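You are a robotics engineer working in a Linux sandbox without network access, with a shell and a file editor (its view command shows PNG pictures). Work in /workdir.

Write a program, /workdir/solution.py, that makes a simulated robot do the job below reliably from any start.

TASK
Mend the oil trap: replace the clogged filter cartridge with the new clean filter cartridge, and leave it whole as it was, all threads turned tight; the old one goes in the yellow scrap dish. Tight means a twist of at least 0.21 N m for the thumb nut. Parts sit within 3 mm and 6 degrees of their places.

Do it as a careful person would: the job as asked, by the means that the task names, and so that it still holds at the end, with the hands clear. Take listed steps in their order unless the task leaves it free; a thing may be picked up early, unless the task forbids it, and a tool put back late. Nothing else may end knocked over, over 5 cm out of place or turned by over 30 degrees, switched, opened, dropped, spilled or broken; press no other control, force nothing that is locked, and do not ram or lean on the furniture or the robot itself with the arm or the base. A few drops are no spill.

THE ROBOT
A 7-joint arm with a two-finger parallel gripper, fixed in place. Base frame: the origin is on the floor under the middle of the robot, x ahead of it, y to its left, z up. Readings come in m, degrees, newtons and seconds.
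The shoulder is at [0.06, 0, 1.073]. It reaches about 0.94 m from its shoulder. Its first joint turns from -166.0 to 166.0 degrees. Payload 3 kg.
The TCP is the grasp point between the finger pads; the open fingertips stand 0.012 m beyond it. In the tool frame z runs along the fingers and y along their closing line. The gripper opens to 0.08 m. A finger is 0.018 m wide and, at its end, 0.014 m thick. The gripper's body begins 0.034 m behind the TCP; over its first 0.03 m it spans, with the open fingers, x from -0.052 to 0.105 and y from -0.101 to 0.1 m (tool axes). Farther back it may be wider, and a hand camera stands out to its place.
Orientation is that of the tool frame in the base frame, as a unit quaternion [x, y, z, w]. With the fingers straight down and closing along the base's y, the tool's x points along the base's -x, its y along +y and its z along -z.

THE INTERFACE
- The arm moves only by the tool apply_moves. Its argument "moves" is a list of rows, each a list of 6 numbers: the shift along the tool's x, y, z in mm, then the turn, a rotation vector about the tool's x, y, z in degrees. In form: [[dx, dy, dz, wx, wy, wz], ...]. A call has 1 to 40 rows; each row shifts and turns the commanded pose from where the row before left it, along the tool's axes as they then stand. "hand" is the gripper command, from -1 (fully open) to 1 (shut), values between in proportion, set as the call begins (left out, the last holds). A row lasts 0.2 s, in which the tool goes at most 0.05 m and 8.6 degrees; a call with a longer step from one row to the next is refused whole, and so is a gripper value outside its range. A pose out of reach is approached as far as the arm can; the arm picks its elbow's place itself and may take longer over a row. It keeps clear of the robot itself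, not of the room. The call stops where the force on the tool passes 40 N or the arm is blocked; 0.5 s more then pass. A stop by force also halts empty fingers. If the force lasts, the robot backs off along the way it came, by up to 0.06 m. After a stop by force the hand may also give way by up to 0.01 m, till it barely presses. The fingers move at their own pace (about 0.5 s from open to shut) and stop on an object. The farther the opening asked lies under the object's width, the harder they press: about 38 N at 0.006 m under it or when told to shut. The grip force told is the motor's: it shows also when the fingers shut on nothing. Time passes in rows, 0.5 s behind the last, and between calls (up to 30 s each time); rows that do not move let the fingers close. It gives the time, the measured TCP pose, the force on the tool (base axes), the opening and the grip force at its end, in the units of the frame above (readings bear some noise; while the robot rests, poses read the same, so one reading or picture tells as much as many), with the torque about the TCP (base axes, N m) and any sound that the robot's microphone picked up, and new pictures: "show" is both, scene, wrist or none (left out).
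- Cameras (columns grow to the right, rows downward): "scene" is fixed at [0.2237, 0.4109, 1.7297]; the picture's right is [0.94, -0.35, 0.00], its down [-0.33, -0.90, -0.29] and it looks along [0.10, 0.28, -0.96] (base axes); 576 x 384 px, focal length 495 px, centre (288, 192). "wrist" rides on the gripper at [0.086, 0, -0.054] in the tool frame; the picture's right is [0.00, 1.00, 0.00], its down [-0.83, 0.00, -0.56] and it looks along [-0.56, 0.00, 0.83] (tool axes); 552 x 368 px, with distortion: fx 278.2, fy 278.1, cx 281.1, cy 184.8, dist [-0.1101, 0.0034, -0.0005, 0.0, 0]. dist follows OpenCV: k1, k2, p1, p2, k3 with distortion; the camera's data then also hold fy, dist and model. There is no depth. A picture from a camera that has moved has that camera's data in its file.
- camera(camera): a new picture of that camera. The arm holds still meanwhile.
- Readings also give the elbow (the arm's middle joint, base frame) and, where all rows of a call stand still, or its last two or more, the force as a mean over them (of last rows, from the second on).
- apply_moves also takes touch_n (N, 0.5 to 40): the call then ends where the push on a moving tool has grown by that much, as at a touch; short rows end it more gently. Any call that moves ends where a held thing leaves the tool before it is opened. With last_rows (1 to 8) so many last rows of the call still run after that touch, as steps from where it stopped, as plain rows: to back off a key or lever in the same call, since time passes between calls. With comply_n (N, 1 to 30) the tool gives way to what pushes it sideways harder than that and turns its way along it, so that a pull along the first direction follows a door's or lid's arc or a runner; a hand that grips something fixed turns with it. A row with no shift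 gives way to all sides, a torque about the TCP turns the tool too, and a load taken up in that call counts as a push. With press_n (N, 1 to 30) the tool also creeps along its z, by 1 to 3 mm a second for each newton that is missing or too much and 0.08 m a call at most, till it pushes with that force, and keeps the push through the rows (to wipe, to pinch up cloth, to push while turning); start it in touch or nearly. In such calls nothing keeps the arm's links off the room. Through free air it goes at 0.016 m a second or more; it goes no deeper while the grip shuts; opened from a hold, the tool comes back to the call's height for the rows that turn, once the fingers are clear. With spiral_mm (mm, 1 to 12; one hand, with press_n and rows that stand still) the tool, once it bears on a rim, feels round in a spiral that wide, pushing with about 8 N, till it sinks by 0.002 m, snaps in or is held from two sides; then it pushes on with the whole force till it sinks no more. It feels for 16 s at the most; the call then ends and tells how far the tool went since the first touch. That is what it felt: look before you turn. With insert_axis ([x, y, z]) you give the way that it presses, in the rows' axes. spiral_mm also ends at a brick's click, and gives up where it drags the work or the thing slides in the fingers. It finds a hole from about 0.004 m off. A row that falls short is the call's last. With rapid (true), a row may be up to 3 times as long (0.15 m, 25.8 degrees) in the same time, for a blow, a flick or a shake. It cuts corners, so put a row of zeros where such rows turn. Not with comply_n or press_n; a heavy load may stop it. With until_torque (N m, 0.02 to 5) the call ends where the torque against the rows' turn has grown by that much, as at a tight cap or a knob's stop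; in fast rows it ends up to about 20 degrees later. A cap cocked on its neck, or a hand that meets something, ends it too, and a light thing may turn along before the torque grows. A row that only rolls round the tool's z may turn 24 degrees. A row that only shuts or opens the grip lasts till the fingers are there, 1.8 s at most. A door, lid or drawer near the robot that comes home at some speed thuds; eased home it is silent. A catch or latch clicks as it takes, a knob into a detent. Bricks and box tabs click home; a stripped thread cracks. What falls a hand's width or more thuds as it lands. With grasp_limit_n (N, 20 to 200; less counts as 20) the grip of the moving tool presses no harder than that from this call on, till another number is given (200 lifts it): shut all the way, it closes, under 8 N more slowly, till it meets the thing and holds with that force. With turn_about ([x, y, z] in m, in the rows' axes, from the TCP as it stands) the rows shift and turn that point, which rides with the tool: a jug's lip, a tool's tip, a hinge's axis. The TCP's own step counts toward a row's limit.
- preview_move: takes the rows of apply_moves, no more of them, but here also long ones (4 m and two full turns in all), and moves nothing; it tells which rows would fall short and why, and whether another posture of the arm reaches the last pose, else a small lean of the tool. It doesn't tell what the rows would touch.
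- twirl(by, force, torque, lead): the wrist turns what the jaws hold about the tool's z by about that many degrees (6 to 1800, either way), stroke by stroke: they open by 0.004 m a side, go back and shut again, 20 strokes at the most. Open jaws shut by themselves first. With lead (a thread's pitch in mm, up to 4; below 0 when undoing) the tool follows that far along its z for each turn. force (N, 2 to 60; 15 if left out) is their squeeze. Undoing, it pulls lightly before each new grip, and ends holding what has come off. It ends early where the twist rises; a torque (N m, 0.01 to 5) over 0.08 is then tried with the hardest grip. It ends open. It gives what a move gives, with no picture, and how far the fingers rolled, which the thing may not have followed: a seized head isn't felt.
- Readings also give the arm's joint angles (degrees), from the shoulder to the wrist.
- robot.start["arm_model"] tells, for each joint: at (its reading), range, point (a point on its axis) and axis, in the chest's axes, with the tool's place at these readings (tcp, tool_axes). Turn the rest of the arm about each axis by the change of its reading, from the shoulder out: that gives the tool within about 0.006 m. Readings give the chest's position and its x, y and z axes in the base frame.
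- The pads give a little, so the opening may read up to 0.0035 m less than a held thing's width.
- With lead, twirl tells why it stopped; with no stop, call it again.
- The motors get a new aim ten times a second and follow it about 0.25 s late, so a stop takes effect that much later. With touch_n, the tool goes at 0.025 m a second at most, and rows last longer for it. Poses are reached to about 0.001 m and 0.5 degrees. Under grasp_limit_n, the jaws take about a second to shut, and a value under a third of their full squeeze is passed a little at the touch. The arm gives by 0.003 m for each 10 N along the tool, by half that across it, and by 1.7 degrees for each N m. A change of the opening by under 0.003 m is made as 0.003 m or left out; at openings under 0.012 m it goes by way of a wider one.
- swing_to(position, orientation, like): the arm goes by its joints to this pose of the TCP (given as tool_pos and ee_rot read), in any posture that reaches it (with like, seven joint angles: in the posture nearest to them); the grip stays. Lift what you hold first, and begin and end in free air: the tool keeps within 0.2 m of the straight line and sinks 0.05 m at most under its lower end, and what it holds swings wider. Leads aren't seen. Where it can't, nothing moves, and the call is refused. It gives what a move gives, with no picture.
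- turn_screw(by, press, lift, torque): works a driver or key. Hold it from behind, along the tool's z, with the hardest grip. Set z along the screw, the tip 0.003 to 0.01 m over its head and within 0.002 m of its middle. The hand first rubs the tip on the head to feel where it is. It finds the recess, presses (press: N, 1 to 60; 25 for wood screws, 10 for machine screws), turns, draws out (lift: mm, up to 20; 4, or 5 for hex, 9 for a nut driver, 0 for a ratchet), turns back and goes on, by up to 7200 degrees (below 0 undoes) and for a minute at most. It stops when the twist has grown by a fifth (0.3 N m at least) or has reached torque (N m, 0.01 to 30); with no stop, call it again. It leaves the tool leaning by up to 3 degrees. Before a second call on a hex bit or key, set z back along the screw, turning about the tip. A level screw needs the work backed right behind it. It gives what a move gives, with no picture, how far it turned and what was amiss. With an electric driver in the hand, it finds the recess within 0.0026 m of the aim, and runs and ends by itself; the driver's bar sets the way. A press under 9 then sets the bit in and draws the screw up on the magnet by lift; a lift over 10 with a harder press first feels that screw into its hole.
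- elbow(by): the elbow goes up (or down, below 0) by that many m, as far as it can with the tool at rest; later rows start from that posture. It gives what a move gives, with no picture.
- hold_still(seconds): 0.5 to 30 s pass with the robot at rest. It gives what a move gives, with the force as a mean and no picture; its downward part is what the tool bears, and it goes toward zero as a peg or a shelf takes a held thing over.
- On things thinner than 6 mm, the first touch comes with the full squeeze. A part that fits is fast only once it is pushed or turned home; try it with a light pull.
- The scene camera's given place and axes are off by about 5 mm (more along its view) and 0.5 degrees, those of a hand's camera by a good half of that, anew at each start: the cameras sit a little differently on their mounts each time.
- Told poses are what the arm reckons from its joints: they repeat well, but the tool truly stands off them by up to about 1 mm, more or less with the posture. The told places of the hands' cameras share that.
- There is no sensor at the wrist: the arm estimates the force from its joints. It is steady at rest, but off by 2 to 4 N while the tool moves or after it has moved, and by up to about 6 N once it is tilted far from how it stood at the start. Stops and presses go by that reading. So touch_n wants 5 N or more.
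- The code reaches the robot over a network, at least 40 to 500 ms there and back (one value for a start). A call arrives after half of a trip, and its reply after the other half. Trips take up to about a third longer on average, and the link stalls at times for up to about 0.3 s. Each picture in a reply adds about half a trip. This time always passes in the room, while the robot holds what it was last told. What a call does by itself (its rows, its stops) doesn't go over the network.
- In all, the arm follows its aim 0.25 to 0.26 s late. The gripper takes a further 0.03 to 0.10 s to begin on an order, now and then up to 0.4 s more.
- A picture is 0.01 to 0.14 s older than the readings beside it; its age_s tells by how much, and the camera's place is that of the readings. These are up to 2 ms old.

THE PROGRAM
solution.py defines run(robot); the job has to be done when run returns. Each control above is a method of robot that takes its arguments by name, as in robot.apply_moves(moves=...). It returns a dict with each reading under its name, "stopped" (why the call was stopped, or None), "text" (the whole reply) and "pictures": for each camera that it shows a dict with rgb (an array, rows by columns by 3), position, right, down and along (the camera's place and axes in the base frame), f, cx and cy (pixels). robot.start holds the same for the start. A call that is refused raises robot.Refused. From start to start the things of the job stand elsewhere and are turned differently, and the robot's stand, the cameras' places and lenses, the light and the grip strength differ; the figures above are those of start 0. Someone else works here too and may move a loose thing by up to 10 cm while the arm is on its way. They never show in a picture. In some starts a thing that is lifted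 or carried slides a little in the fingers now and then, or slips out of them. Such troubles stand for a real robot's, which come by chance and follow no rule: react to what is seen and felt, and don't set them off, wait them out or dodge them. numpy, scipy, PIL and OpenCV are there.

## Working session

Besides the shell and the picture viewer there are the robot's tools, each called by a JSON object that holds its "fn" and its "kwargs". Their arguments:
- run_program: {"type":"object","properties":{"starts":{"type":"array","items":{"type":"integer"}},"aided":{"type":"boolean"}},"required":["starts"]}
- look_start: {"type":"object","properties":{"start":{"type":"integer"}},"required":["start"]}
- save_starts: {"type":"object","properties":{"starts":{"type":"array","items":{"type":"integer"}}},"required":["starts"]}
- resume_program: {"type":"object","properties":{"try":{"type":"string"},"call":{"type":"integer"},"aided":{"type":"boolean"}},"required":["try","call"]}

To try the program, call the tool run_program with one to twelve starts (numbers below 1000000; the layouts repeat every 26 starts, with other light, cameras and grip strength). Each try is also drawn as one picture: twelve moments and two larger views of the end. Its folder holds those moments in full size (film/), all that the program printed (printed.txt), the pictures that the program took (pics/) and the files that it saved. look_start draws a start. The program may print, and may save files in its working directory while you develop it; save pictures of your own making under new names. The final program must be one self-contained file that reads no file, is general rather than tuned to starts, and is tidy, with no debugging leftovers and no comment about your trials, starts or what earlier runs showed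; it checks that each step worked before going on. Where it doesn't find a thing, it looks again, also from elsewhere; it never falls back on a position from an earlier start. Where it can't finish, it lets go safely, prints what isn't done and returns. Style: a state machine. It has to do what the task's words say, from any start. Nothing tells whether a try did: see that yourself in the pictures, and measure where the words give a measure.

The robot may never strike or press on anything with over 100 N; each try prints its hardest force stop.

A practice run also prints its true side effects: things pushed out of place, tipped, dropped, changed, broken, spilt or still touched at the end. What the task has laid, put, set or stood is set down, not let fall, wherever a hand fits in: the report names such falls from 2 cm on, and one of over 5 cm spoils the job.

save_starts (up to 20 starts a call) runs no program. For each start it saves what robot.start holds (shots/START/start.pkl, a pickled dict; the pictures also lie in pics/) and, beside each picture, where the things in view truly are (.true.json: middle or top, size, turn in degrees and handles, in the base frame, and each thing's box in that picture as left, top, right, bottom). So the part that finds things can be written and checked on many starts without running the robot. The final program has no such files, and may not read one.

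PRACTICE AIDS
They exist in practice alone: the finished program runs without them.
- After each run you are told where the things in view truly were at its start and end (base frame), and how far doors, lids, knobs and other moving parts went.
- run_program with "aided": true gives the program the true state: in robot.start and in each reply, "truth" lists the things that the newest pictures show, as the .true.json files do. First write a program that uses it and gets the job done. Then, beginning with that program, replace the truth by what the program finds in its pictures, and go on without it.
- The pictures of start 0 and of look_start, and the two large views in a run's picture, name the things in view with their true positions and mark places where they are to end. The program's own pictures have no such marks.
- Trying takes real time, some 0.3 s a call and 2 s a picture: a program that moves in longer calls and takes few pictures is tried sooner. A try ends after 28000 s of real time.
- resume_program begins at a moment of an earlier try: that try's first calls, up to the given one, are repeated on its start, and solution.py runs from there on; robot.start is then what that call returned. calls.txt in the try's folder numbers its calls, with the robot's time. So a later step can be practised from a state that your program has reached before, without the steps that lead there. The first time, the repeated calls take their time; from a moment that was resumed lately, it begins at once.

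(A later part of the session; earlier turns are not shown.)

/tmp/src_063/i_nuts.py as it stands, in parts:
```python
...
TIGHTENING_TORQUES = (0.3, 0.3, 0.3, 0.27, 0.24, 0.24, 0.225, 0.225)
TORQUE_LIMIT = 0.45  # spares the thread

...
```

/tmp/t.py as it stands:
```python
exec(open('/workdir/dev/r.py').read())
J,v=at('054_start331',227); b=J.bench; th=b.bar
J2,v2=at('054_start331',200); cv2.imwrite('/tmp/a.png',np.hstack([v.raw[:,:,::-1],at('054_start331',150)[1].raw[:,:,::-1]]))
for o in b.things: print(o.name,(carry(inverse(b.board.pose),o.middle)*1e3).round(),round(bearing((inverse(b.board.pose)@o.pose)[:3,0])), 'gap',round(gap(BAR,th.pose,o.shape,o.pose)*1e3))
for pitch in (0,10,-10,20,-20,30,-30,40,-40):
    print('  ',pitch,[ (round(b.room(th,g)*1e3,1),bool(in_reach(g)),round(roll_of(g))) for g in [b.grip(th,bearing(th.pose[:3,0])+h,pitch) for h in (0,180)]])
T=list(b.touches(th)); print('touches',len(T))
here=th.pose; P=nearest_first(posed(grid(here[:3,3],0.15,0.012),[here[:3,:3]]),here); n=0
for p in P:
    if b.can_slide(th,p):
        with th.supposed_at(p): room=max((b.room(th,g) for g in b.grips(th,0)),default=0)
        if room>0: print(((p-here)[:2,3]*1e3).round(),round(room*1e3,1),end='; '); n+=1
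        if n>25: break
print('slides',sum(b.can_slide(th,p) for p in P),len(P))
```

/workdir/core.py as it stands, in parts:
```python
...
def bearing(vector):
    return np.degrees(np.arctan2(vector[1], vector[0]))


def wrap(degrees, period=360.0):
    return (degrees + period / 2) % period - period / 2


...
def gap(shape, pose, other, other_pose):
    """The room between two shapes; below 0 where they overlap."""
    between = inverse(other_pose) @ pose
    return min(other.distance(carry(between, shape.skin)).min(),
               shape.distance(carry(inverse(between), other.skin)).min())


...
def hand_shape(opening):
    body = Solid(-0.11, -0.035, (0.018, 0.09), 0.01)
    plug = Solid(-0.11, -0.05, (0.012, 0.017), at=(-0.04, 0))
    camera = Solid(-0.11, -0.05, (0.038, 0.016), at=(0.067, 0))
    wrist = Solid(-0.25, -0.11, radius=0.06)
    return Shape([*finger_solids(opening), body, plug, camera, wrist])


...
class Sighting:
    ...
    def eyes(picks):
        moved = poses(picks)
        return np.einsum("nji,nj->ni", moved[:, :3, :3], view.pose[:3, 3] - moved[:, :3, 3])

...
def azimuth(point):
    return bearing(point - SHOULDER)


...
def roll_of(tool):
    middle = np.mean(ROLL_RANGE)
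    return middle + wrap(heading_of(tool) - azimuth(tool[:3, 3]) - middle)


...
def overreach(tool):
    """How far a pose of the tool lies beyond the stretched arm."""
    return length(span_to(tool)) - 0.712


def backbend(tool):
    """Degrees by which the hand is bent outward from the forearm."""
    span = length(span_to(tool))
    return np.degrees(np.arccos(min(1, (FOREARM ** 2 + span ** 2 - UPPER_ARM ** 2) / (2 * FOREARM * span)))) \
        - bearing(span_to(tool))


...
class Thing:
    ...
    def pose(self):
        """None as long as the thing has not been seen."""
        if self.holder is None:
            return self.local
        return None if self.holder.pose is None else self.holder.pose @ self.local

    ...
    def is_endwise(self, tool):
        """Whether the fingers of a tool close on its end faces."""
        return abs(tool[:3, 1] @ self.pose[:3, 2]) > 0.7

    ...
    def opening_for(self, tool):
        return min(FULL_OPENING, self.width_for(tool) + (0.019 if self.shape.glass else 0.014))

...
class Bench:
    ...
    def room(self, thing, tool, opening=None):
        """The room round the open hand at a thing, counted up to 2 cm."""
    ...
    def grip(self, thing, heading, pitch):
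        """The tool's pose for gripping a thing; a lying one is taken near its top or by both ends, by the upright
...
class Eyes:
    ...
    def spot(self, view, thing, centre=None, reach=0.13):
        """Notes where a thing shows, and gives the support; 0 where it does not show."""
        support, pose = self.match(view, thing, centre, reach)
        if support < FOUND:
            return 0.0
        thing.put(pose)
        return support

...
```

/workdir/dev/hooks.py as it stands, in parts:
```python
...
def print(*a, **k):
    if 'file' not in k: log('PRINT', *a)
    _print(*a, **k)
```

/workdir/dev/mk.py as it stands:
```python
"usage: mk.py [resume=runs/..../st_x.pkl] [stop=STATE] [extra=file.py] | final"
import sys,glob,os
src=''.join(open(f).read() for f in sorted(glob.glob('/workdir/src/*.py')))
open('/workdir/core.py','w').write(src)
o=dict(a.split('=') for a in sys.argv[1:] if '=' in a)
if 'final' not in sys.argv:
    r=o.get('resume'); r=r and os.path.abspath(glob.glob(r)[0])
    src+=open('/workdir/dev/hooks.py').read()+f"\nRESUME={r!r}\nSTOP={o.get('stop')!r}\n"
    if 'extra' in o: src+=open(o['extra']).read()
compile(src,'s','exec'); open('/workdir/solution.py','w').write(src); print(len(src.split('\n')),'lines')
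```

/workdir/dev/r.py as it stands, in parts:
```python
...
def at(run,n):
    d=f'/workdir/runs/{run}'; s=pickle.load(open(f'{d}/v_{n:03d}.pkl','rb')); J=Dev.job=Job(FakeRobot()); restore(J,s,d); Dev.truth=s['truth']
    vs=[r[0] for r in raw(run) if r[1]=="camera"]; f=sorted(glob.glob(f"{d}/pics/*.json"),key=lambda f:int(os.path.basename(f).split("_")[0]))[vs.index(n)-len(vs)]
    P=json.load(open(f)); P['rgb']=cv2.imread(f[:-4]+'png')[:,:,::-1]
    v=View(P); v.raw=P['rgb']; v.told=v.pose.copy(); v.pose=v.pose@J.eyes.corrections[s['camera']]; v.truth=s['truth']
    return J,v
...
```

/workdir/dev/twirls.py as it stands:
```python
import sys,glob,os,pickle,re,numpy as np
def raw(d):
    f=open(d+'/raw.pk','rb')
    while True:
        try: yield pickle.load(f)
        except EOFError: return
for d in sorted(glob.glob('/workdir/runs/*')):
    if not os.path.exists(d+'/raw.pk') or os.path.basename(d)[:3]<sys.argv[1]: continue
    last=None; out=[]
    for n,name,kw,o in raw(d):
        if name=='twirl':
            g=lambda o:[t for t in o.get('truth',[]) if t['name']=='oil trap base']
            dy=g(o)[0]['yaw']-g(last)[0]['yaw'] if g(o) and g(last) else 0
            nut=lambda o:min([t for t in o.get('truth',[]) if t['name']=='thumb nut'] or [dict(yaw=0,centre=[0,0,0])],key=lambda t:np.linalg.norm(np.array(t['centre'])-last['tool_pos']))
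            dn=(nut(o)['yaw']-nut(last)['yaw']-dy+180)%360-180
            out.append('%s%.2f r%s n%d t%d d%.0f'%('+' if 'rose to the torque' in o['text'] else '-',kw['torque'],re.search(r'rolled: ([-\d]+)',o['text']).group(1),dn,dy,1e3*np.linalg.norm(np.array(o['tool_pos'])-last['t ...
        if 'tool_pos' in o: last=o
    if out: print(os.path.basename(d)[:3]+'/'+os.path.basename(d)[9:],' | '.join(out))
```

{"fn": "run_program", "kwargs": {"starts": [360,361,362,363,364,365,366,367,368,369,370,371], "aided": true}}

```text
start 360: the program ran to its end; ended at 810 s after 407 calls; force stops 0; side effects: none; picture: runs/063_start360/film.png
truly, at the start (base frame, m): oil trap base middle [0.42, 0.641, 0.787], turned -5.0 degrees; clean filter cartridge middle [0.612, 0.679, 0.753], turned -132.0 degrees; trap bowl middle [0.42, 0.641, 0.788], turned -5.0 degrees; clamp bar middle [0.42, 0.641, 0.827], turned -5.0 degrees; thumb nut middle [0.364, 0.647, 0.84], turned -5.0 degrees; thumb nut middle [0.476, 0.636, 0.84], turned -5.0 degrees; clogged filter cartridge middle [0.42, 0.641, 0.78], turned -5.0 degrees; yellow scrap dish top [0.332, 0.759, 0.732], turned -90.0 degrees
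truly, at the end (base frame, m): oil trap base middle [0.421, 0.641, 0.787], turned -6.0 degrees; clean filter cartridge middle [0.421, 0.641, 0.78], turned -122.0 degrees; trap bowl middle [0.42, 0.641, 0.788], turned 25.0 degrees; clamp bar middle [0.42, 0.641, 0.827], turned -6.0 degrees; thumb nut middle [0.365, 0.646, 0.84], turned -72.0 degrees; thumb nut middle [0.476, 0.635, 0.84], turned -16.0 degrees; clogged filter cartridge middle [0.333, 0.761, 0.757], turned -65.0 degrees; yellow scrap dish top [0.332, 0.759, 0.732], turned -90.0 degrees; parts board middle [0.435, 0.671, 0.727], turned 0.0 degrees; scrap dish middle [0.332, 0.759, 0.74], turned -90.0 degrees
The oil trap is mended, and the clogged cartridge is in the scrap dish.
calls 407 sim 809s real 1199s cpu 50s

start 361: the program ran to its end; ended at 1005 s after 427 calls; force stops 0; side effects: none; picture: runs/063_start361/film.png
truly, at the start (base frame, m): oil trap base middle [0.379, 0.703, 0.787], turned -3.0 degrees; clean filter cartridge middle [0.477, 0.56, 0.753], turned -130.0 degrees; trap bowl middle [0.379, 0.703, 0.788], turned -3.0 degrees; clamp bar middle [0.379, 0.703, 0.827], turned -3.0 degrees; thumb nut middle [0.323, 0.706, 0.84], turned -3.0 degrees; thumb nut middle [0.435, 0.7, 0.84], turned -3.0 degrees; clogged filter cartridge middle [0.379, 0.703, 0.78], turned -3.0 degrees; yellow scrap dish top [0.186, 0.7, 0.732], turned -1.0 degrees; purple face towel middle [-0.076, 0.7, 0.743], its own corners [[-0.154, 0.628, 0.728], [0.003, 0.622, 0.739], [-0.005, 0.764, 0.753], [-0.132, 0.716, 0.763]], 29% lying open; white towel dish middle [-0.075, 0.7, 0.74], turned 0.0 degrees
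truly, at the end (base frame, m): oil trap base middle [0.38, 0.702, 0.787], turned -6.0 degrees; clean filter cartridge middle [0.38, 0.702, 0.78], turned -90.0 degrees; trap bowl middle [0.38, 0.702, 0.788], turned 23.0 degrees; clamp bar middle [0.38, 0.701, 0.827], turned -6.0 degrees; thumb nut middle [0.324, 0.708, 0.84], turned -159.0 degrees; thumb nut middle [0.436, 0.696, 0.84], turned -106.0 degrees; clogged filter cartridge middle [0.188, 0.701, 0.757], turned 10.0 degrees; yellow scrap dish top [0.187, 0.701, 0.732], turned -1.0 degrees; parts board middle [0.375, 0.617, 0.727], turned -1.0 degrees; scrap dish middle [0.187, 0.701, 0.74], turned -1.0 degrees; oil trap leaflet middle [0.283, 0.924, 0.853], turned -7.0 degrees; yellow toner plug middle [0.684, 0.642, 0.726], turned -180.0 degrees
The oil trap is mended, and the clogged cartridge is in the scrap dish.
calls 427 sim 1003s real 1365s cpu 51s

start 362: the program ran to its end; ended at 780 s after 423 calls; force stops 0; side effects: none; picture: runs/063_start362/film.png
truly, at the start (base frame, m): oil trap base middle [0.243, 0.685, 0.787], turned -20.0 degrees; clean filter cartridge middle [0.44, 0.648, 0.753], turned 71.0 degrees; trap bowl middle [0.243, 0.685, 0.788], turned -20.0 degrees; clamp bar middle [0.243, 0.685, 0.827], turned -20.0 degrees; thumb nut middle [0.19, 0.703, 0.84], turned -20.0 degrees; thumb nut middle [0.295, 0.666, 0.84], turned -20.0 degrees; clogged filter cartridge middle [0.243, 0.685, 0.78], turned -20.0 degrees; yellow scrap dish top [0.047, 0.793, 0.732], turned 0.0 degrees
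truly, at the end (base frame, m): oil trap base middle [0.244, 0.683, 0.787], turned -20.0 degrees; clean filter cartridge middle [0.244, 0.683, 0.78], turned 86.0 degrees; trap bowl middle [0.243, 0.684, 0.788], turned -20.0 degrees; clamp bar middle [0.243, 0.684, 0.827], turned -20.0 degrees; thumb nut middle [0.191, 0.703, 0.84], turned -169.0 degrees; thumb nut middle [0.296, 0.664, 0.84], turned -107.0 degrees; clogged filter cartridge middle [0.047, 0.794, 0.757], turned -3.0 degrees; yellow scrap dish top [0.047, 0.793, 0.732], turned 0.0 degrees; parts board middle [0.237, 0.712, 0.727], turned 0.0 degrees; scrap dish middle [0.047, 0.793, 0.74], turned 0.0 degrees
The oil trap is mended, and the clogged cartridge is in the scrap dish.
calls 423 sim 780s real 1162s cpu 55s

start 363: the program ran to its end; ended at 929 s after 403 calls; force stops 0; side effects: none; picture: runs/063_start363/film.png
truly, at the start (base frame, m): oil trap base middle [0.261, 0.606, 0.787], turned 34.0 degrees; clean filter cartridge middle [0.488, 0.582, 0.753], turned -1.0 degrees; trap bowl middle [0.261, 0.606, 0.788], turned 34.0 degrees; clamp bar middle [0.261, 0.606, 0.827], turned 34.0 degrees; thumb nut middle [0.214, 0.575, 0.84], turned 34.0 degrees; thumb nut middle [0.308, 0.637, 0.84], turned 34.0 degrees; clogged filter cartridge middle [0.261, 0.606, 0.78], turned 34.0 degrees; yellow scrap dish top [0.061, 0.729, 0.732], turned 1.0 degrees
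truly, at the end (base frame, m): oil trap base middle [0.263, 0.607, 0.787], turned 34.0 degrees; clean filter cartridge middle [0.263, 0.607, 0.78], turned 77.0 degrees; trap bowl middle [0.264, 0.607, 0.788], turned 104.0 degrees; clamp bar middle [0.263, 0.606, 0.827], turned 34.0 degrees; thumb nut middle [0.217, 0.575, 0.84], turned -15.0 degrees; thumb nut middle [0.309, 0.638, 0.84], turned -87.0 degrees; clogged filter cartridge middle [0.059, 0.731, 0.757], turned 54.0 degrees; yellow scrap dish top [0.061, 0.73, 0.732], turned 1.0 degrees; parts board middle [0.252, 0.652, 0.727], turned 1.0 degrees; scrap dish middle [0.061, 0.73, 0.74], turned 1.0 degrees
The oil trap is mended, and the clogged cartridge is in the scrap dish.
calls 403 sim 927s real 1294s cpu 51s

start 364: the program ran to its end; ended at 867 s after 433 calls; force stops 0; side effects: none; picture: runs/063_start364/film.png
truly, at the start (base frame, m): oil trap base middle [0.325, 0.672, 0.787], turned 18.0 degrees; clean filter cartridge middle [0.593, 0.615, 0.739], turned 86.0 degrees; trap bowl middle [0.325, 0.672, 0.788], turned 18.0 degrees; clamp bar middle [0.325, 0.672, 0.827], turned 18.0 degrees; thumb nut middle [0.272, 0.654, 0.84], turned 18.0 degrees; thumb nut middle [0.379, 0.69, 0.84], turned 18.0 degrees; clogged filter cartridge middle [0.325, 0.672, 0.78], turned 18.0 degrees; yellow scrap dish top [0.12, 0.785, 0.732], turned 0.0 degrees
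truly, at the end (base frame, m): oil trap base middle [0.325, 0.673, 0.787], turned 17.0 degrees; clean filter cartridge middle [0.325, 0.673, 0.78], turned 7.0 degrees; trap bowl middle [0.324, 0.674, 0.788], turned -3.0 degrees; clamp bar middle [0.325, 0.673, 0.827], turned 17.0 degrees; thumb nut middle [0.272, 0.657, 0.84], turned -118.0 degrees; thumb nut middle [0.379, 0.69, 0.84], turned -34.0 degrees; clogged filter cartridge middle [0.12, 0.785, 0.757], turned 35.0 degrees; yellow scrap dish top [0.12, 0.785, 0.732], turned 0.0 degrees; parts board middle [0.31, 0.705, 0.727], turned 0.0 degrees; scrap dish middle [0.12, 0.785, 0.74], turned 0.0 degrees
The oil trap is mended, and the clogged cartridge is in the scrap dish.
calls 433 sim 866s real 1265s cpu 64s

start 365: the program ran to its end; ended at 786 s after 420 calls; force stops 0; side effects: none; picture: runs/063_start365/film.png
truly, at the start (base frame, m): oil trap base middle [0.685, 0.271, 0.787], turned -97.0 degrees; clean filter cartridge middle [0.577, 0.132, 0.753], turned 123.0 degrees; trap bowl middle [0.685, 0.271, 0.788], turned -97.0 degrees; clamp bar middle [0.685, 0.271, 0.827], turned -97.0 degrees; thumb nut middle [0.692, 0.326, 0.84], turned -97.0 degrees; thumb nut middle [0.678, 0.215, 0.84], turned -97.0 degrees; clogged filter cartridge middle [0.685, 0.271, 0.78], turned -97.0 degrees; yellow scrap dish top [0.683, 0.445, 0.732], turned -88.0 degrees
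truly, at the end (base frame, m): oil trap base middle [0.685, 0.271, 0.787], turned -99.0 degrees; clean filter cartridge middle [0.685, 0.271, 0.78], turned 173.0 degrees; trap bowl middle [0.685, 0.271, 0.788], turned -70.0 degrees; clamp bar middle [0.685, 0.271, 0.827], turned -99.0 degrees; thumb nut middle [0.694, 0.327, 0.84], turned 8.0 degrees; thumb nut middle [0.676, 0.216, 0.84], turned 112.0 degrees; clogged filter cartridge middle [0.682, 0.446, 0.757], turned -86.0 degrees; yellow scrap dish top [0.683, 0.446, 0.732], turned -88.0 degrees; parts board middle [0.609, 0.253, 0.727], turned -88.0 degrees; scrap dish middle [0.683, 0.446, 0.74], turned -88.0 degrees; oil trap leaflet middle [0.913, 0.213, 0.853], turned -86.0 degrees; yellow toner plug middle [0.642, -0.084, 0.726], turned 90.0 degrees
The oil trap is mended, and the clogged cartridge is in the scrap dish.
calls 420 sim 786s real 1169s cpu 60s

start 366: the program ran to its end; ended at 846 s after 427 calls; force stops 0; side effects: none; picture: runs/063_start366/film.png
truly, at the start (base frame, m): oil trap base middle [0.321, 0.636, 0.787], turned -12.0 degrees; clean filter cartridge middle [0.506, 0.746, 0.753], turned 67.0 degrees; trap bowl middle [0.321, 0.636, 0.788], turned -12.0 degrees; clamp bar middle [0.321, 0.636, 0.827], turned -12.0 degrees; thumb nut middle [0.267, 0.648, 0.84], turned -12.0 degrees; thumb nut middle [0.376, 0.625, 0.84], turned -12.0 degrees; clogged filter cartridge middle [0.321, 0.636, 0.78], turned -12.0 degrees; yellow scrap dish top [0.179, 0.787, 0.732], turned 0.0 degrees
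truly, at the end (base frame, m): oil trap base middle [0.321, 0.634, 0.787], turned -14.0 degrees; clean filter cartridge middle [0.321, 0.634, 0.78], turned 124.0 degrees; trap bowl middle [0.321, 0.633, 0.788], turned -5.0 degrees; clamp bar middle [0.321, 0.634, 0.827], turned -14.0 degrees; thumb nut middle [0.267, 0.648, 0.84], turned -84.0 degrees; thumb nut middle [0.375, 0.621, 0.84], turned 86.0 degrees; clogged filter cartridge middle [0.18, 0.777, 0.757], turned 2.0 degrees; yellow scrap dish top [0.179, 0.787, 0.732], turned 0.0 degrees; parts board middle [0.37, 0.707, 0.727], turned 0.0 degrees; scrap dish middle [0.179, 0.787, 0.74], turned 0.0 degrees
Trying to fit the bowl: something is in the way of the hand.
The oil trap is mended, and the clogged cartridge is in the scrap dish.
calls 427 sim 845s real 1174s cpu 55s

start 367: the program ran to its end; ended at 840 s after 447 calls; force stops 0; side effects: none; picture: runs/063_start367/film.png
truly, at the start (base frame, m): oil trap base middle [0.286, 0.556, 0.787], turned -1.0 degrees; clean filter cartridge middle [0.468, 0.573, 0.753], turned 62.0 degrees; trap bowl middle [0.286, 0.556, 0.788], turned -1.0 degrees; clamp bar middle [0.286, 0.556, 0.827], turned -1.0 degrees; thumb nut middle [0.23, 0.557, 0.84], turned -1.0 degrees; thumb nut middle [0.342, 0.555, 0.84], turned -1.0 degrees; clogged filter cartridge middle [0.286, 0.556, 0.78], turned -1.0 degrees; yellow scrap dish top [0.18, 0.689, 0.732], turned 2.0 degrees
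truly, at the end (base frame, m): oil trap base middle [0.286, 0.555, 0.787], turned -2.0 degrees; clean filter cartridge middle [0.286, 0.555, 0.78], turned 103.0 degrees; trap bowl middle [0.286, 0.555, 0.788], turned 18.0 degrees; clamp bar middle [0.287, 0.556, 0.827], turned -2.0 degrees; thumb nut middle [0.23, 0.557, 0.84], turned -23.0 degrees; thumb nut middle [0.342, 0.553, 0.84], turned 115.0 degrees; clogged filter cartridge middle [0.181, 0.69, 0.757], turned 12.0 degrees; yellow scrap dish top [0.18, 0.69, 0.732], turned 2.0 degrees; parts board middle [0.372, 0.615, 0.727], turned 2.0 degrees; scrap dish middle [0.18, 0.69, 0.74], turned 2.0 degrees
Trying to take off the clamp bar: the arm did not get where it was sent (stopped in row 4: the held thing left the tool; the commanded pose is now the measured one).
The oil trap is mended, and the clogged cartridge is in the scrap dish.
calls 447 sim 840s real 1224s cpu 57s

start 368: the program ran to its end; ended at 82 s after 33 calls; force stops 0; side effects: none; picture: runs/063_start368/film.png
truly, at the start (base frame, m): oil trap base middle [0.354, 0.747, 0.787], turned 49.0 degrees; clean filter cartridge middle [0.544, 0.683, 0.753], turned -111.0 degrees; trap bowl middle [0.354, 0.747, 0.788], turned 49.0 degrees; clamp bar middle [0.354, 0.747, 0.827], turned 49.0 degrees; thumb nut middle [0.317, 0.705, 0.84], turned 49.0 degrees; thumb nut middle [0.391, 0.789, 0.84], turned 49.0 degrees; clogged filter cartridge middle [0.354, 0.747, 0.78], turned 49.0 degrees; yellow scrap dish top [0.141, 0.796, 0.732], turned -3.0 degrees; purple face towel middle [-0.126, 0.8, 0.743], its own corners [[-0.204, 0.728, 0.728], [-0.047, 0.722, 0.739], [-0.055, 0.864, 0.753], [-0.182, 0.816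, 0.763]], 29% lying open
truly, at the end (base frame, m): oil trap base middle [0.354, 0.747, 0.787], turned 49.0 degrees; clean filter cartridge middle [0.692, 0.63, 0.739], turned 73.0 degrees; trap bowl middle [0.354, 0.747, 0.788], turned 49.0 degrees; clamp bar middle [0.354, 0.747, 0.827], turned 49.0 degrees; thumb nut middle [0.317, 0.705, 0.84], turned 49.0 degrees; thumb nut middle [0.391, 0.789, 0.84], turned 49.0 degrees; clogged filter cartridge middle [0.354, 0.747, 0.78], turned 49.0 degrees; yellow scrap dish top [0.141, 0.796, 0.732], turned -3.0 degrees; parts board middle [0.327, 0.707, 0.727], turned -3.0 degrees; yellow toner plug middle [0.634, 0.742, 0.726], turned -180.0 degrees; purple toner plug middle [0.678, 0.742, 0.726], turned -179.0 degrees; yellow toner plug middle [0.655, 0.802, 0.726], turned -180.0 degrees; oil trap leaflet middle [0.316, 1.002, 0.853], turned -4.0 degrees; purple toner plug middle [0.698, 0.802, 0.726], turned -180.0 degrees; red toner plug middle [0.719, 0.742, 0.726], turned -180.0 degrees; scrap dish middle [0.141, 0.796, 0.74], turned -3.0 degrees
Trying to stand the clean cartridge within reach: the arm did not get where it was sent (stopped in row 5: the held thing left the tool; the commanded pose is now the measured one).
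Trying to stand the clean cartridge within reach: the hand cannot get at the clean cartridge.
Trying to stand the clean cartridge within reach: the hand cannot get at the clean cartridge.
Trying to stand the clean cartridge within reach: the hand cannot get at the clean cartridge.
Trying to stand the clean cartridge within reach: the hand cannot get at the clean cartridge.
Not done: stand the clean cartridge within reach; bring the trap within reach; take off the thumb nuts; take off the clamp bar; take off the bowl; put the clogged cartridge in the scrap dish; fit the clean cartridge; fit the bowl; fit the clamp bar; screw on the thumb nuts; tighten the thumb nuts; put the trap back; check the work.
calls 33 sim 82s real 127s cpu 24s

start 369: the program ran to its end; ended at 830 s after 430 calls; force stops 0; side effects: none; picture: runs/063_start369/film.png
truly, at the start (base frame, m): oil trap base middle [0.513, 0.654, 0.787], turned -20.0 degrees; clean filter cartridge middle [0.561, 0.538, 0.753], turned -23.0 degrees; trap bowl middle [0.513, 0.654, 0.788], turned -20.0 degrees; clamp bar middle [0.513, 0.654, 0.827], turned -20.0 degrees; thumb nut middle [0.461, 0.674, 0.84], turned -20.0 degrees; thumb nut middle [0.566, 0.635, 0.84], turned -20.0 degrees; clogged filter cartridge middle [0.513, 0.654, 0.78], turned -20.0 degrees; yellow scrap dish top [0.261, 0.699, 0.732], turned -4.0 degrees
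truly, at the end (base frame, m): oil trap base middle [0.514, 0.655, 0.787], turned -20.0 degrees; clean filter cartridge middle [0.514, 0.655, 0.78], turned -24.0 degrees; trap bowl middle [0.514, 0.656, 0.788], turned -10.0 degrees; clamp bar middle [0.514, 0.655, 0.827], turned -20.0 degrees; thumb nut middle [0.461, 0.674, 0.84], turned -158.0 degrees; thumb nut middle [0.566, 0.636, 0.84], turned 130.0 degrees; clogged filter cartridge middle [0.262, 0.7, 0.757], turned -11.0 degrees; yellow scrap dish top [0.262, 0.699, 0.732], turned -4.0 degrees; parts board middle [0.445, 0.606, 0.727], turned -4.0 degrees; scrap dish middle [0.262, 0.699, 0.74], turned -4.0 degrees; yellow toner plug middle [0.734, 0.642, 0.726], turned -180.0 degrees; oil trap leaflet middle [0.331, 0.929, 0.853], turned 5.0 degrees; yellow toner plug middle [0.756, 0.702, 0.726], turned 180.0 degrees; purple toner plug middle [0.777, 0.642, 0.726], turned -180.0 degrees
The oil trap is mended, and the clogged cartridge is in the scrap dish.
calls 430 sim 829s real 1222s cpu 48s

start 370: the program ran to its end; ended at 879 s after 417 calls; force stops 0; side effects: none; picture: runs/063_start370/film.png
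truly, at the start (base frame, m): oil trap base middle [0.455, 0.636, 0.787], turned 13.0 degrees; clean filter cartridge middle [0.465, 0.477, 0.753], turned 121.0 degrees; trap bowl middle [0.455, 0.636, 0.788], turned 13.0 degrees; clamp bar middle [0.455, 0.636, 0.827], turned 13.0 degrees; thumb nut middle [0.401, 0.623, 0.84], turned 13.0 degrees; thumb nut middle [0.51, 0.648, 0.84], turned 13.0 degrees; clogged filter cartridge middle [0.455, 0.636, 0.78], turned 13.0 degrees; yellow scrap dish top [0.195, 0.552, 0.732], turned -101.0 degrees; scrap dish middle [0.195, 0.552, 0.74], turned -101.0 degrees; parts board middle [0.344, 0.551, 0.727], turned 5.0 degrees
truly, at the end (base frame, m): oil trap base middle [0.457, 0.634, 0.787], turned 12.0 degrees; clean filter cartridge middle [0.457, 0.634, 0.78], turned 58.0 degrees; trap bowl middle [0.457, 0.635, 0.788], turned -38.0 degrees; clamp bar middle [0.457, 0.635, 0.827], turned 11.0 degrees; thumb nut middle [0.402, 0.623, 0.84], turned -36.0 degrees; thumb nut middle [0.512, 0.645, 0.84], turned -98.0 degrees; clogged filter cartridge middle [0.195, 0.552, 0.757], turned 32.0 degrees; yellow scrap dish top [0.195, 0.552, 0.732], turned -101.0 degrees; parts board middle [0.344, 0.551, 0.727], turned 5.0 degrees; scrap dish middle [0.195, 0.552, 0.74], turned -101.0 degrees; yellow toner plug middle [0.634, 0.592, 0.726], turned -180.0 degrees; yellow toner plug middle [0.656, 0.652, 0.726], turned 180.0 degrees; purple toner plug middle [0.677, 0.592, 0.726], turned -180.0 degrees; oil trap leaflet middle [0.282, 0.875, 0.853], turned 3.0 degrees; purple toner plug middle [0.698, 0.652, 0.726], turned 180.0 degrees; red toner plug middle [0.719, 0.592, 0.726], turned -180.0 degrees
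The oil trap is mended, and the clogged cartridge is in the scrap dish.
calls 417 sim 878s real 1223s cpu 55s

start 371: the program ran to its end; ended at 893 s after 409 calls; force stops 0; side effects: none; picture: runs/063_start371/film.png
truly, at the start (base frame, m): oil trap base middle [0.365, 0.655, 0.787], turned 5.0 degrees; clean filter cartridge middle [0.527, 0.696, 0.753], turned 139.0 degrees; trap bowl middle [0.365, 0.655, 0.788], turned 5.0 degrees; clamp bar middle [0.365, 0.655, 0.827], turned 5.0 degrees; thumb nut middle [0.309, 0.65, 0.84], turned 5.0 degrees; thumb nut middle [0.421, 0.66, 0.84], turned 5.0 degrees; clogged filter cartridge middle [0.365, 0.655, 0.78], turned 5.0 degrees; yellow scrap dish top [0.16, 0.773, 0.732], turned 3.0 degrees
truly, at the end (base frame, m): oil trap base middle [0.367, 0.653, 0.787], turned 4.0 degrees; clean filter cartridge middle [0.367, 0.654, 0.78], turned 68.0 degrees; trap bowl middle [0.368, 0.654, 0.788], turned 54.0 degrees; clamp bar middle [0.367, 0.654, 0.827], turned 4.0 degrees; thumb nut middle [0.311, 0.65, 0.84], turned -50.0 degrees; thumb nut middle [0.423, 0.657, 0.841], turned 16.0 degrees; clogged filter cartridge middle [0.157, 0.775, 0.757], turned 23.0 degrees; yellow scrap dish top [0.16, 0.773, 0.732], turned 3.0 degrees; parts board middle [0.353, 0.701, 0.727], turned 3.0 degrees; scrap dish middle [0.16, 0.773, 0.74], turned 3.0 degrees
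The oil trap is mended, and the clogged cartridge is in the scrap dish.
calls 409 sim 891s real 1261s cpu 52s
```

```bash
cd /workdir; python3 dev/twirls.py 063 | cut -c1-220; W=170 dev/lg 063_start368 11 27 all | tail -32; grep -B6 "PRINT Trying" runs/063_start366/log.txt | cut -c1-220
```

```text
063/360 +0.30 r76 n-60 t1 d2 | +0.30 r150 n-106 t0 d1 | -0.45 r180 n0 t-1 d1 | -0.45 r180 n-4 t-1 d1
063/361 -0.30 r180 n-179 t0 d1 | +0.30 r2 n-9 t0 d0 | -0.30 r180 n-83 t-1 d1 | +0.30 r77 n-1 t0 d2 | -0.45 r180 n0 t-1 d2 | -0.45 r180 n-1 t0 d3
063/362 +0.30 r21 n-29 t0 d0 | -0.30 r180 n-54 t0 d1 | +0.30 r1 n-3 t0 d0 | -0.45 r180 n0 t0 d1 | -0.45 r180 n-2 t0 d1
063/363 +0.30 r100 n-93 t0 d1 | +0.30 r120 n-77 t0 d1 | -0.45 r180 n0 t-1 d1 | -0.45 r180 n0 t0 d0
063/364 +0.30 r84 n-41 t-1 d1 | +0.30 r1 n-6 t0 d0 | -0.45 r180 n-2 t0 d1 | +0.45 r41 n-10 t0 d1
063/365 +0.30 r66 n-34 t0 d1 | +0.30 r42 n-33 t0 d1 | -0.45 r180 n0 t0 d2 | -0.45 r180 n-7 t0 d1
063/366 -0.30 r180 n-177 t0 d1 | +0.30 r11 n-28 t0 d0 | +0.30 r162 n-123 t0 d1 | -0.45 r180 n0 t-1 d1 | -0.45 r180 n-1 t0 d0
063/367 -0.30 r180 n-45 t0 d1 | +0.30 r11 n0 t0 d0 | +0.30 r66 n-11 t0 d1 | -0.45 r180 n0 t-1 d1 | -0.45 r180 n-4 t0 d1
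063/369 +0.30 r84 n-40 t0 d1 | +0.30 r72 n-65 t0 d0 | -0.45 r180 n-1 t0 d1 | -0.45 r180 n-5 t0 d1
063/370 +0.30 r125 n-117 t0 d1 | +0.30 r100 n-80 t0 d1 | -0.45 r180 n-1 t0 d1 | -0.45 r180 n-8 t0 d1
063/371 +0.30 r64 n-89 t0 d1 | +0.30 r64 n-78 t0 d1 | -0.45 r180 n-1 t0 d1 | +0.45 r46 n-42 t0 d1
[11 31] spot oil trap 0.98 [0.74, 0.98] err [-3.7 0.8 -0.4] dyaw -0.1
[11 31] calibrate True [2.8, -0.93, -0.75, -0.08, -0.0, 0.07] err [-0.8 0.2 -0.5] dyaw -0.3
[11 31] ===== READY_CARTRIDGE
[12 34] . apply 1 [0. 0. 0. 0. 0. 0.] {'hand': -0.3, gl: 200} -> [351.8 742.9 900.1] F [0.4, 0.1, -0.3] w 0.052
[13 40] . apply 22 [119.3 5. -6.4 26.4 -20. 151. ] {} -> [544.8 680.6 882.2] F [0.2, 0.3, -1.4] w 0.052
[14 40] spot clean cartridge 1.25 [1.25] err [-0.4 0.3 0. ]
[15 41] . apply 1 [-2.6 1.2 0.9 0.2 0. -0.1] {} -> [544. 683.5 881.8] F [0.0, 0.8, -1.7] w 0.052
[16 47] . apply 24 [ 38.7 0.3 106.2 -0.1 -0. 0. ] {'touch_n': 11} -> [544. 682.6 768.8] F [-0.4, 0.4, -1.8] w 0.052
[18 49] . apply 1 [0. 0. 0. 0. 0. 0.] {'hand': 1.0, gl: 25} -> [544.1 682.6 769.1] F [-0.4, 0.4, -1.6] w 0.0375
[18 49] clasp clean cartridge w 0.0375 err [0.2 0.5 0. ] tool-err [-0.5 -0.2 0.2] local [13.2 0.1 38.9]
[19 54] !! TRUE clean cartridge in hand [ 46.1 -163.6 115.9 94.7] [0.707, 0.678, 0.742] 95 -12.0
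[19 54] . apply 12 [ 40.9 117.2 -164.3 -1. 0. -3.1] {} -> [543.6 681.8 883. ] F [-0.4, -1.2, -0.6] w 0.0126 ['stopped in row 5: the held thing left the tool; the commande
[19 54] PRINT Trying to stand the clean cartridge within reach: the arm did not get where it was sent (stopped in row 5: the held thing left the tool; the commanded pose 
[19 54] ===== RECOVER
[20 55] !! TRUE clean cartridge at rest [148.4 -50.7 -14. 90. ] [0.692, 0.632, 0.739] 90 73.0
[20 55] . apply 1 [0. 0. 0. 0. 0. 0.] {'hand': -0.3, gl: 200} -> [543.7 682. 882.5] F [-0.1, -1.5, -0.7] w 0.0517
[21 56] . apply 1 [0. 0. 0. 0. 0. 0.] {} -> [543.7 682. 882.6] F [-0.2, -1.4, -0.7] w 0.0517
[22 58] . apply 7 [ 55.5 30.6 -139.8 6.1 20. 34.2] {} -> [ 491.8 608.9 1009.8] F [0.5, -1.0, -0.7] w 0.0517
[23 58] spot clean cartridge 0.00 [1.05, 0.05, 0.23, 0.45] err [-148.4 52.7 14. ] tilt 0.0/90
[24 64] . apply 14 [ 34.9 -59.2 -0.1 0.1 -0. -110.1] {} -> [ 568.3 588.6 1009.9] F [-0.6, -0.9, -1.1] w 0.0517
[25 64] spot clean cartridge 0.00 [0.0, 0.36, 0.33] err [-148.4 52.7 14. ] tilt 0.0/90
[26 72] . apply 24 [-32.9 89.7 -0.2 -0.2 0. 190.1] {} -> [ 441.2 683.8 1010.1] F [1.4, -0.5, 0.7] w 0.0517
[27 72] spot clean cartridge 1.11 [0.0, 0.24, 1.11] err [-2. 0.1 -0.1] tilt 90.0/90
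[27 72] seek clean cartridge err [-2. 0.1 -0.1] tilt 90.0/90
[196 408]   . apply 1 [0. 0. 0. 0. 0. 0.] {'hand': -0.92, 'grasp_limit_n': 200} -> [322.8 633.9 879.7] F [1.1, 0.4, -1.0] w 0.0768 []
[197 410]   . apply 5 [-94.9 122.4  -0.7  -0.   -0.6 -22.3] {} -> [171.4 598.1 880.3] F [0.3, -0.8, -0.9] w 0.0768 []
[198 410] spot bowl 1.39 [1.39] err [ 0.4 -0.1  0. ] tilt 0.0/0 (0.4s)
[199 411]   . apply 1 [ 0.2  0.1 -0.  -0.1  0.   0.1] {} -> [171.5 598.1 880.2] F [0.1, -1.0, -0.5] w 0.0768 []
[200 415] !! TRUE bowl at rest [20.6 23.1 -0.   0. ] [0.192, 0.621, 0.761] 0 6.0
[200 415]   . apply 22 [  0.    0.1 103.2   0.    0.    0.1] {'touch_n': 11} -> [171.1 598.1 805.8] F [0.6, 0.0, 0.3] w 0.0768 ["stopped in row 18: the force on the tool changed by as much as was asked; the commanded pos
[200 415] PRINT Trying to fit the bowl: something is in the way of the hand.
```

```bash
cd /workdir && python3 - <<'E'
import glob,cv2,numpy as np
fs=sorted(glob.glob('runs/063_start368/pics/*_wrist.png'))[-4:]
ims=[cv2.imread(f) for f in fs]
cv2.imwrite('/tmp/m.png',np.vstack([np.hstack(ims[:2]),np.hstack(ims[2:])])); print(fs)
E
```

```text
['runs/063_start368/pics/023_wrist.png', 'runs/063_start368/pics/030_wrist.png', 'runs/063_start368/pics/033_wrist.png', 'runs/063_start368/pics/036_wrist.png']
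```

View /tmp/m.png

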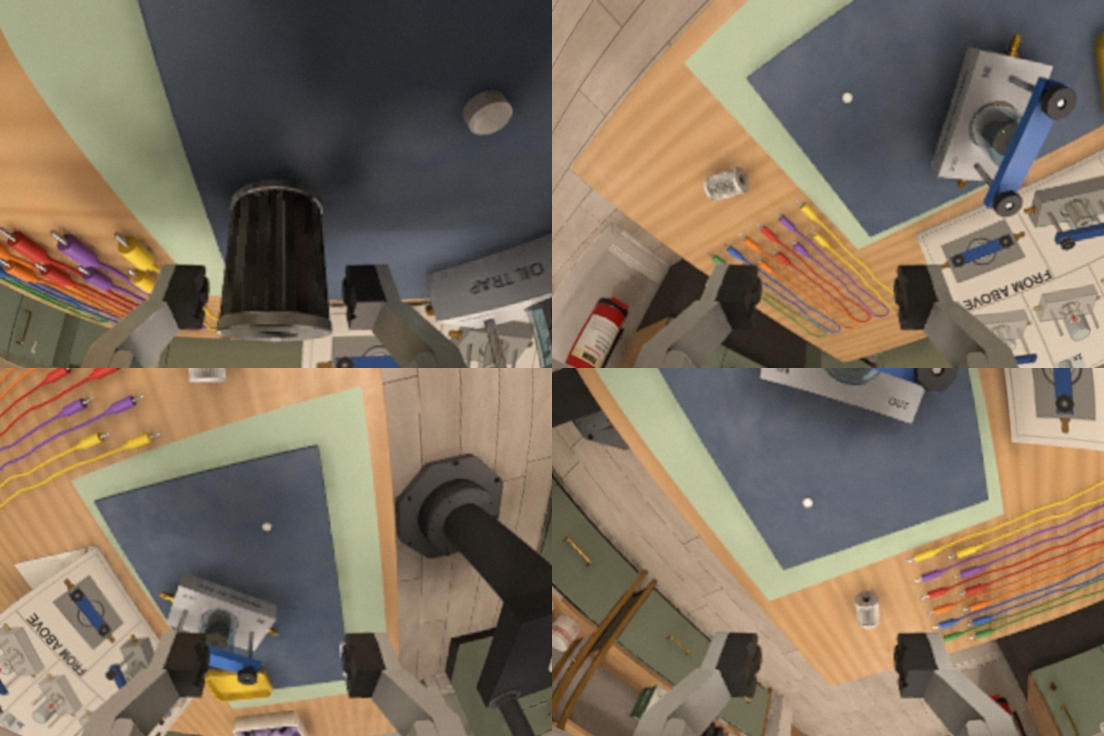

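```bash
cd /workdir && cat > /tmp/q.py <<'E'
exec(open('/workdir/dev/r.py').read())
J,v=at('063_start368',27); b=J.bench; t=b.clean
print(J.eyes.spot(v,t,t.middle,0.15), t.middle, 'axis-az',wrap(bearing(t.pose[:3,2])-azimuth(t.middle)))
for h in bearing(t.pose[:3,2])+np.arange(0,360,90):
    for p in (-60,-50,-40,-30,30,40,50,60):
        g=b.grip(t,h,p)
        if overreach(g)<0.03: print(round(roll_of(g)),p,'end' if t.is_endwise(g) else 'cross','over %.0f back %.0f room %.0f own %.0f'%(overreach(g)*1e3,backbend(g),b.room(t,g)*1e3,1e3*gap(hand_shape(t.opening_for(g)),g,t.shape,t.pose)))
E
python3 /tmp/q.py; cat dev/mcf.py
```

```text
1.1075934 [0.69 0.63 0.74] axis-az -62.438182663238095
28 -60 end over 13 back -28 room -46 own 7
28 -50 end over 15 back -33 room -28 own 7
28 -40 end over 21 back -41 room -8 own 7
208 40 end over 21 back -41 room 19 own 7
208 50 end over 15 back -33 room 13 own 7
208 60 end over 13 back -28 room 0 own 7
"cartridges that fall at a pick or over the trap and roll a little: is there a way?"
import sys,os; sys.path.insert(0,'/workdir/dev')
from t import *
class Hand: pose=frame((0,0,2.)); width=0.08
stats={}; CASES=[]
def classify(b,H,th):
    g=(b.standing_grips(th) or [next(b.grips(th),None)])[0]
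    if g is not None:
        P=th.pose; H.pose=g; th.put(P,H)
        r='S' if next(b.parking(th),None) is not None else 'l' if next(b.parking(th,True),None) is not None else 'P'
        th.put(P); return r
    try: b.way_out(th); return 'd'
    except Trouble: pass
    if hasattr(b,'push_out'):
        try: b.push_out(th); return 'p'
        except Trouble: pass
    return 'R' if radius(th.middle)>0.8 else 'X'
def sample(b,H,th,origin,rng,n):
    P,holder,local=th.pose,th.holder,th.local; sh=th.shape; line=''
    while len(line)<n:
        c=origin[:3,3]+rng.exponential(0.05)*turn('z',rng.uniform(0,360))[:,0]; c[2]=b.floor(c)+sh.span
        q=frame(c,turn('z',rng.uniform(0,360))@LYING)@frame(-sh.middle)
        if any(gap(sh,q,*o)<-0.001 for o in b.others(th)+[(BOARD,b.board.pose)]+b.fixtures(b.trap)) or SURROUNDINGS.beside(carry(inverse(b.board.pose),c))>0: continue
        th.put(q); r=classify(b,H,th); line+=r; (r in "RXP") and os.environ.get("V") and print("   ",r,th.name[:7],"r %.3f"%radius(c),"axis %.0f"%wrap(bearing(q[:3,2])-azimuth(c),180),"board",(carry(inverse(b.board.pose),c)[:2]*1e3).round(),"trap",(carry(inverse(b.trap.pose),c)[:2]*1e3).round(),"ax %.0f"%wrap(bearing(q[:3,2])-bearing(b.trap.pose[:3,0]),180),"gaps",[(o.name[:5],round(gap(sh,q,o.shape,o.pose)*1e3)) for o in b.things if o is not th and o.holder is None and gap(sh,q,o.shape,o.pose)<0.025]); stats[r]=stats.get(r,0)+1
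    th.holder,th.local=holder,local
    return line+' '
for s in map(int,sys.argv[1:]):
    rng=np.random.default_rng(s); t0=time.time()
    v=shot(s); b=Bench(); H=Hand(); e=Eyes(None,H,b)
    e.find_board(v); [e.spot(v,th,b.board.middle,0.4) for th in (b.trap,b.dish,b.clean)]
    t=truth(v,'oil trap base')[0]; e.align_scene(np.r_[t['centre'][:2]-b.trap.pose[:2,3],0]); b.trap.put(upright(*t['centre'][:2],BOARD_TOP,bearing(b.trap.pose[:3,0])))
    def pick(th,g): H.pose=g; th.put(th.pose,H)
    def park(th,lying=False): th.put(next(b.parking(th,lying)))
    if b.clean.pose is None or b.clean.lying: continue
    line=''
    if not b.handy(b.clean):
        line+='far '+sample(b,H,b.clean,b.clean.pose,rng,6); pick(b.clean,next(b.grips(b.clean))); park(b.clean)
    if b.stud_reach(b.trap.pose)>0.797: b.trap.put(b.trap_place())
    for th in (*b.nuts,b.bar,b.bowl):
        pick(th,next(b.grips(th)) if th.shape is not NUT else b.grip(th,azimuth(th.middle)+45,0)); park(th)
    line+='old '+sample(b,H,b.clogged,b.trap.pose,rng,3)
    b.clogged.put(b.dish_places()[0])
    line+='new '+sample(b,H,b.clean,b.clean.pose,rng,6); b.clean.holder,b.clean.local=b.trap,b.clean.seat
    line+='bowl '+sample(b,H,b.bowl,b.bowl.pose,rng,5)
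    print(s,line,'%.0fs'%(time.time()-t0),flush=True)
print(stats)
```

```bash
cd /workdir && sed -i 's/^TORQUE_LIMIT = 0.45 /TORQUE_LIMIT = 0.5 /' src/i_nuts.py && python3 dev/mk.py final && awk 'length>120{print FILENAME": "FNR}' solution.py; grep -n "TORQUE_LIMIT\|CHECKING_TORQUES" solution.py; grep -n -i -E "truth|open\(|pickle|trial|DEV|RESUME" solution.py; rm -rf /tmp/src_064; cp -r src /tmp/src_064; md5sum solution.py
```

```text
2011 lines
1655:TORQUE_LIMIT = 0.5  # spares the thread
1767:        self.twirl(nut, TORQUE_LIMIT)
90c5c345c8daf362ed7eda141178a903  solution.py
```

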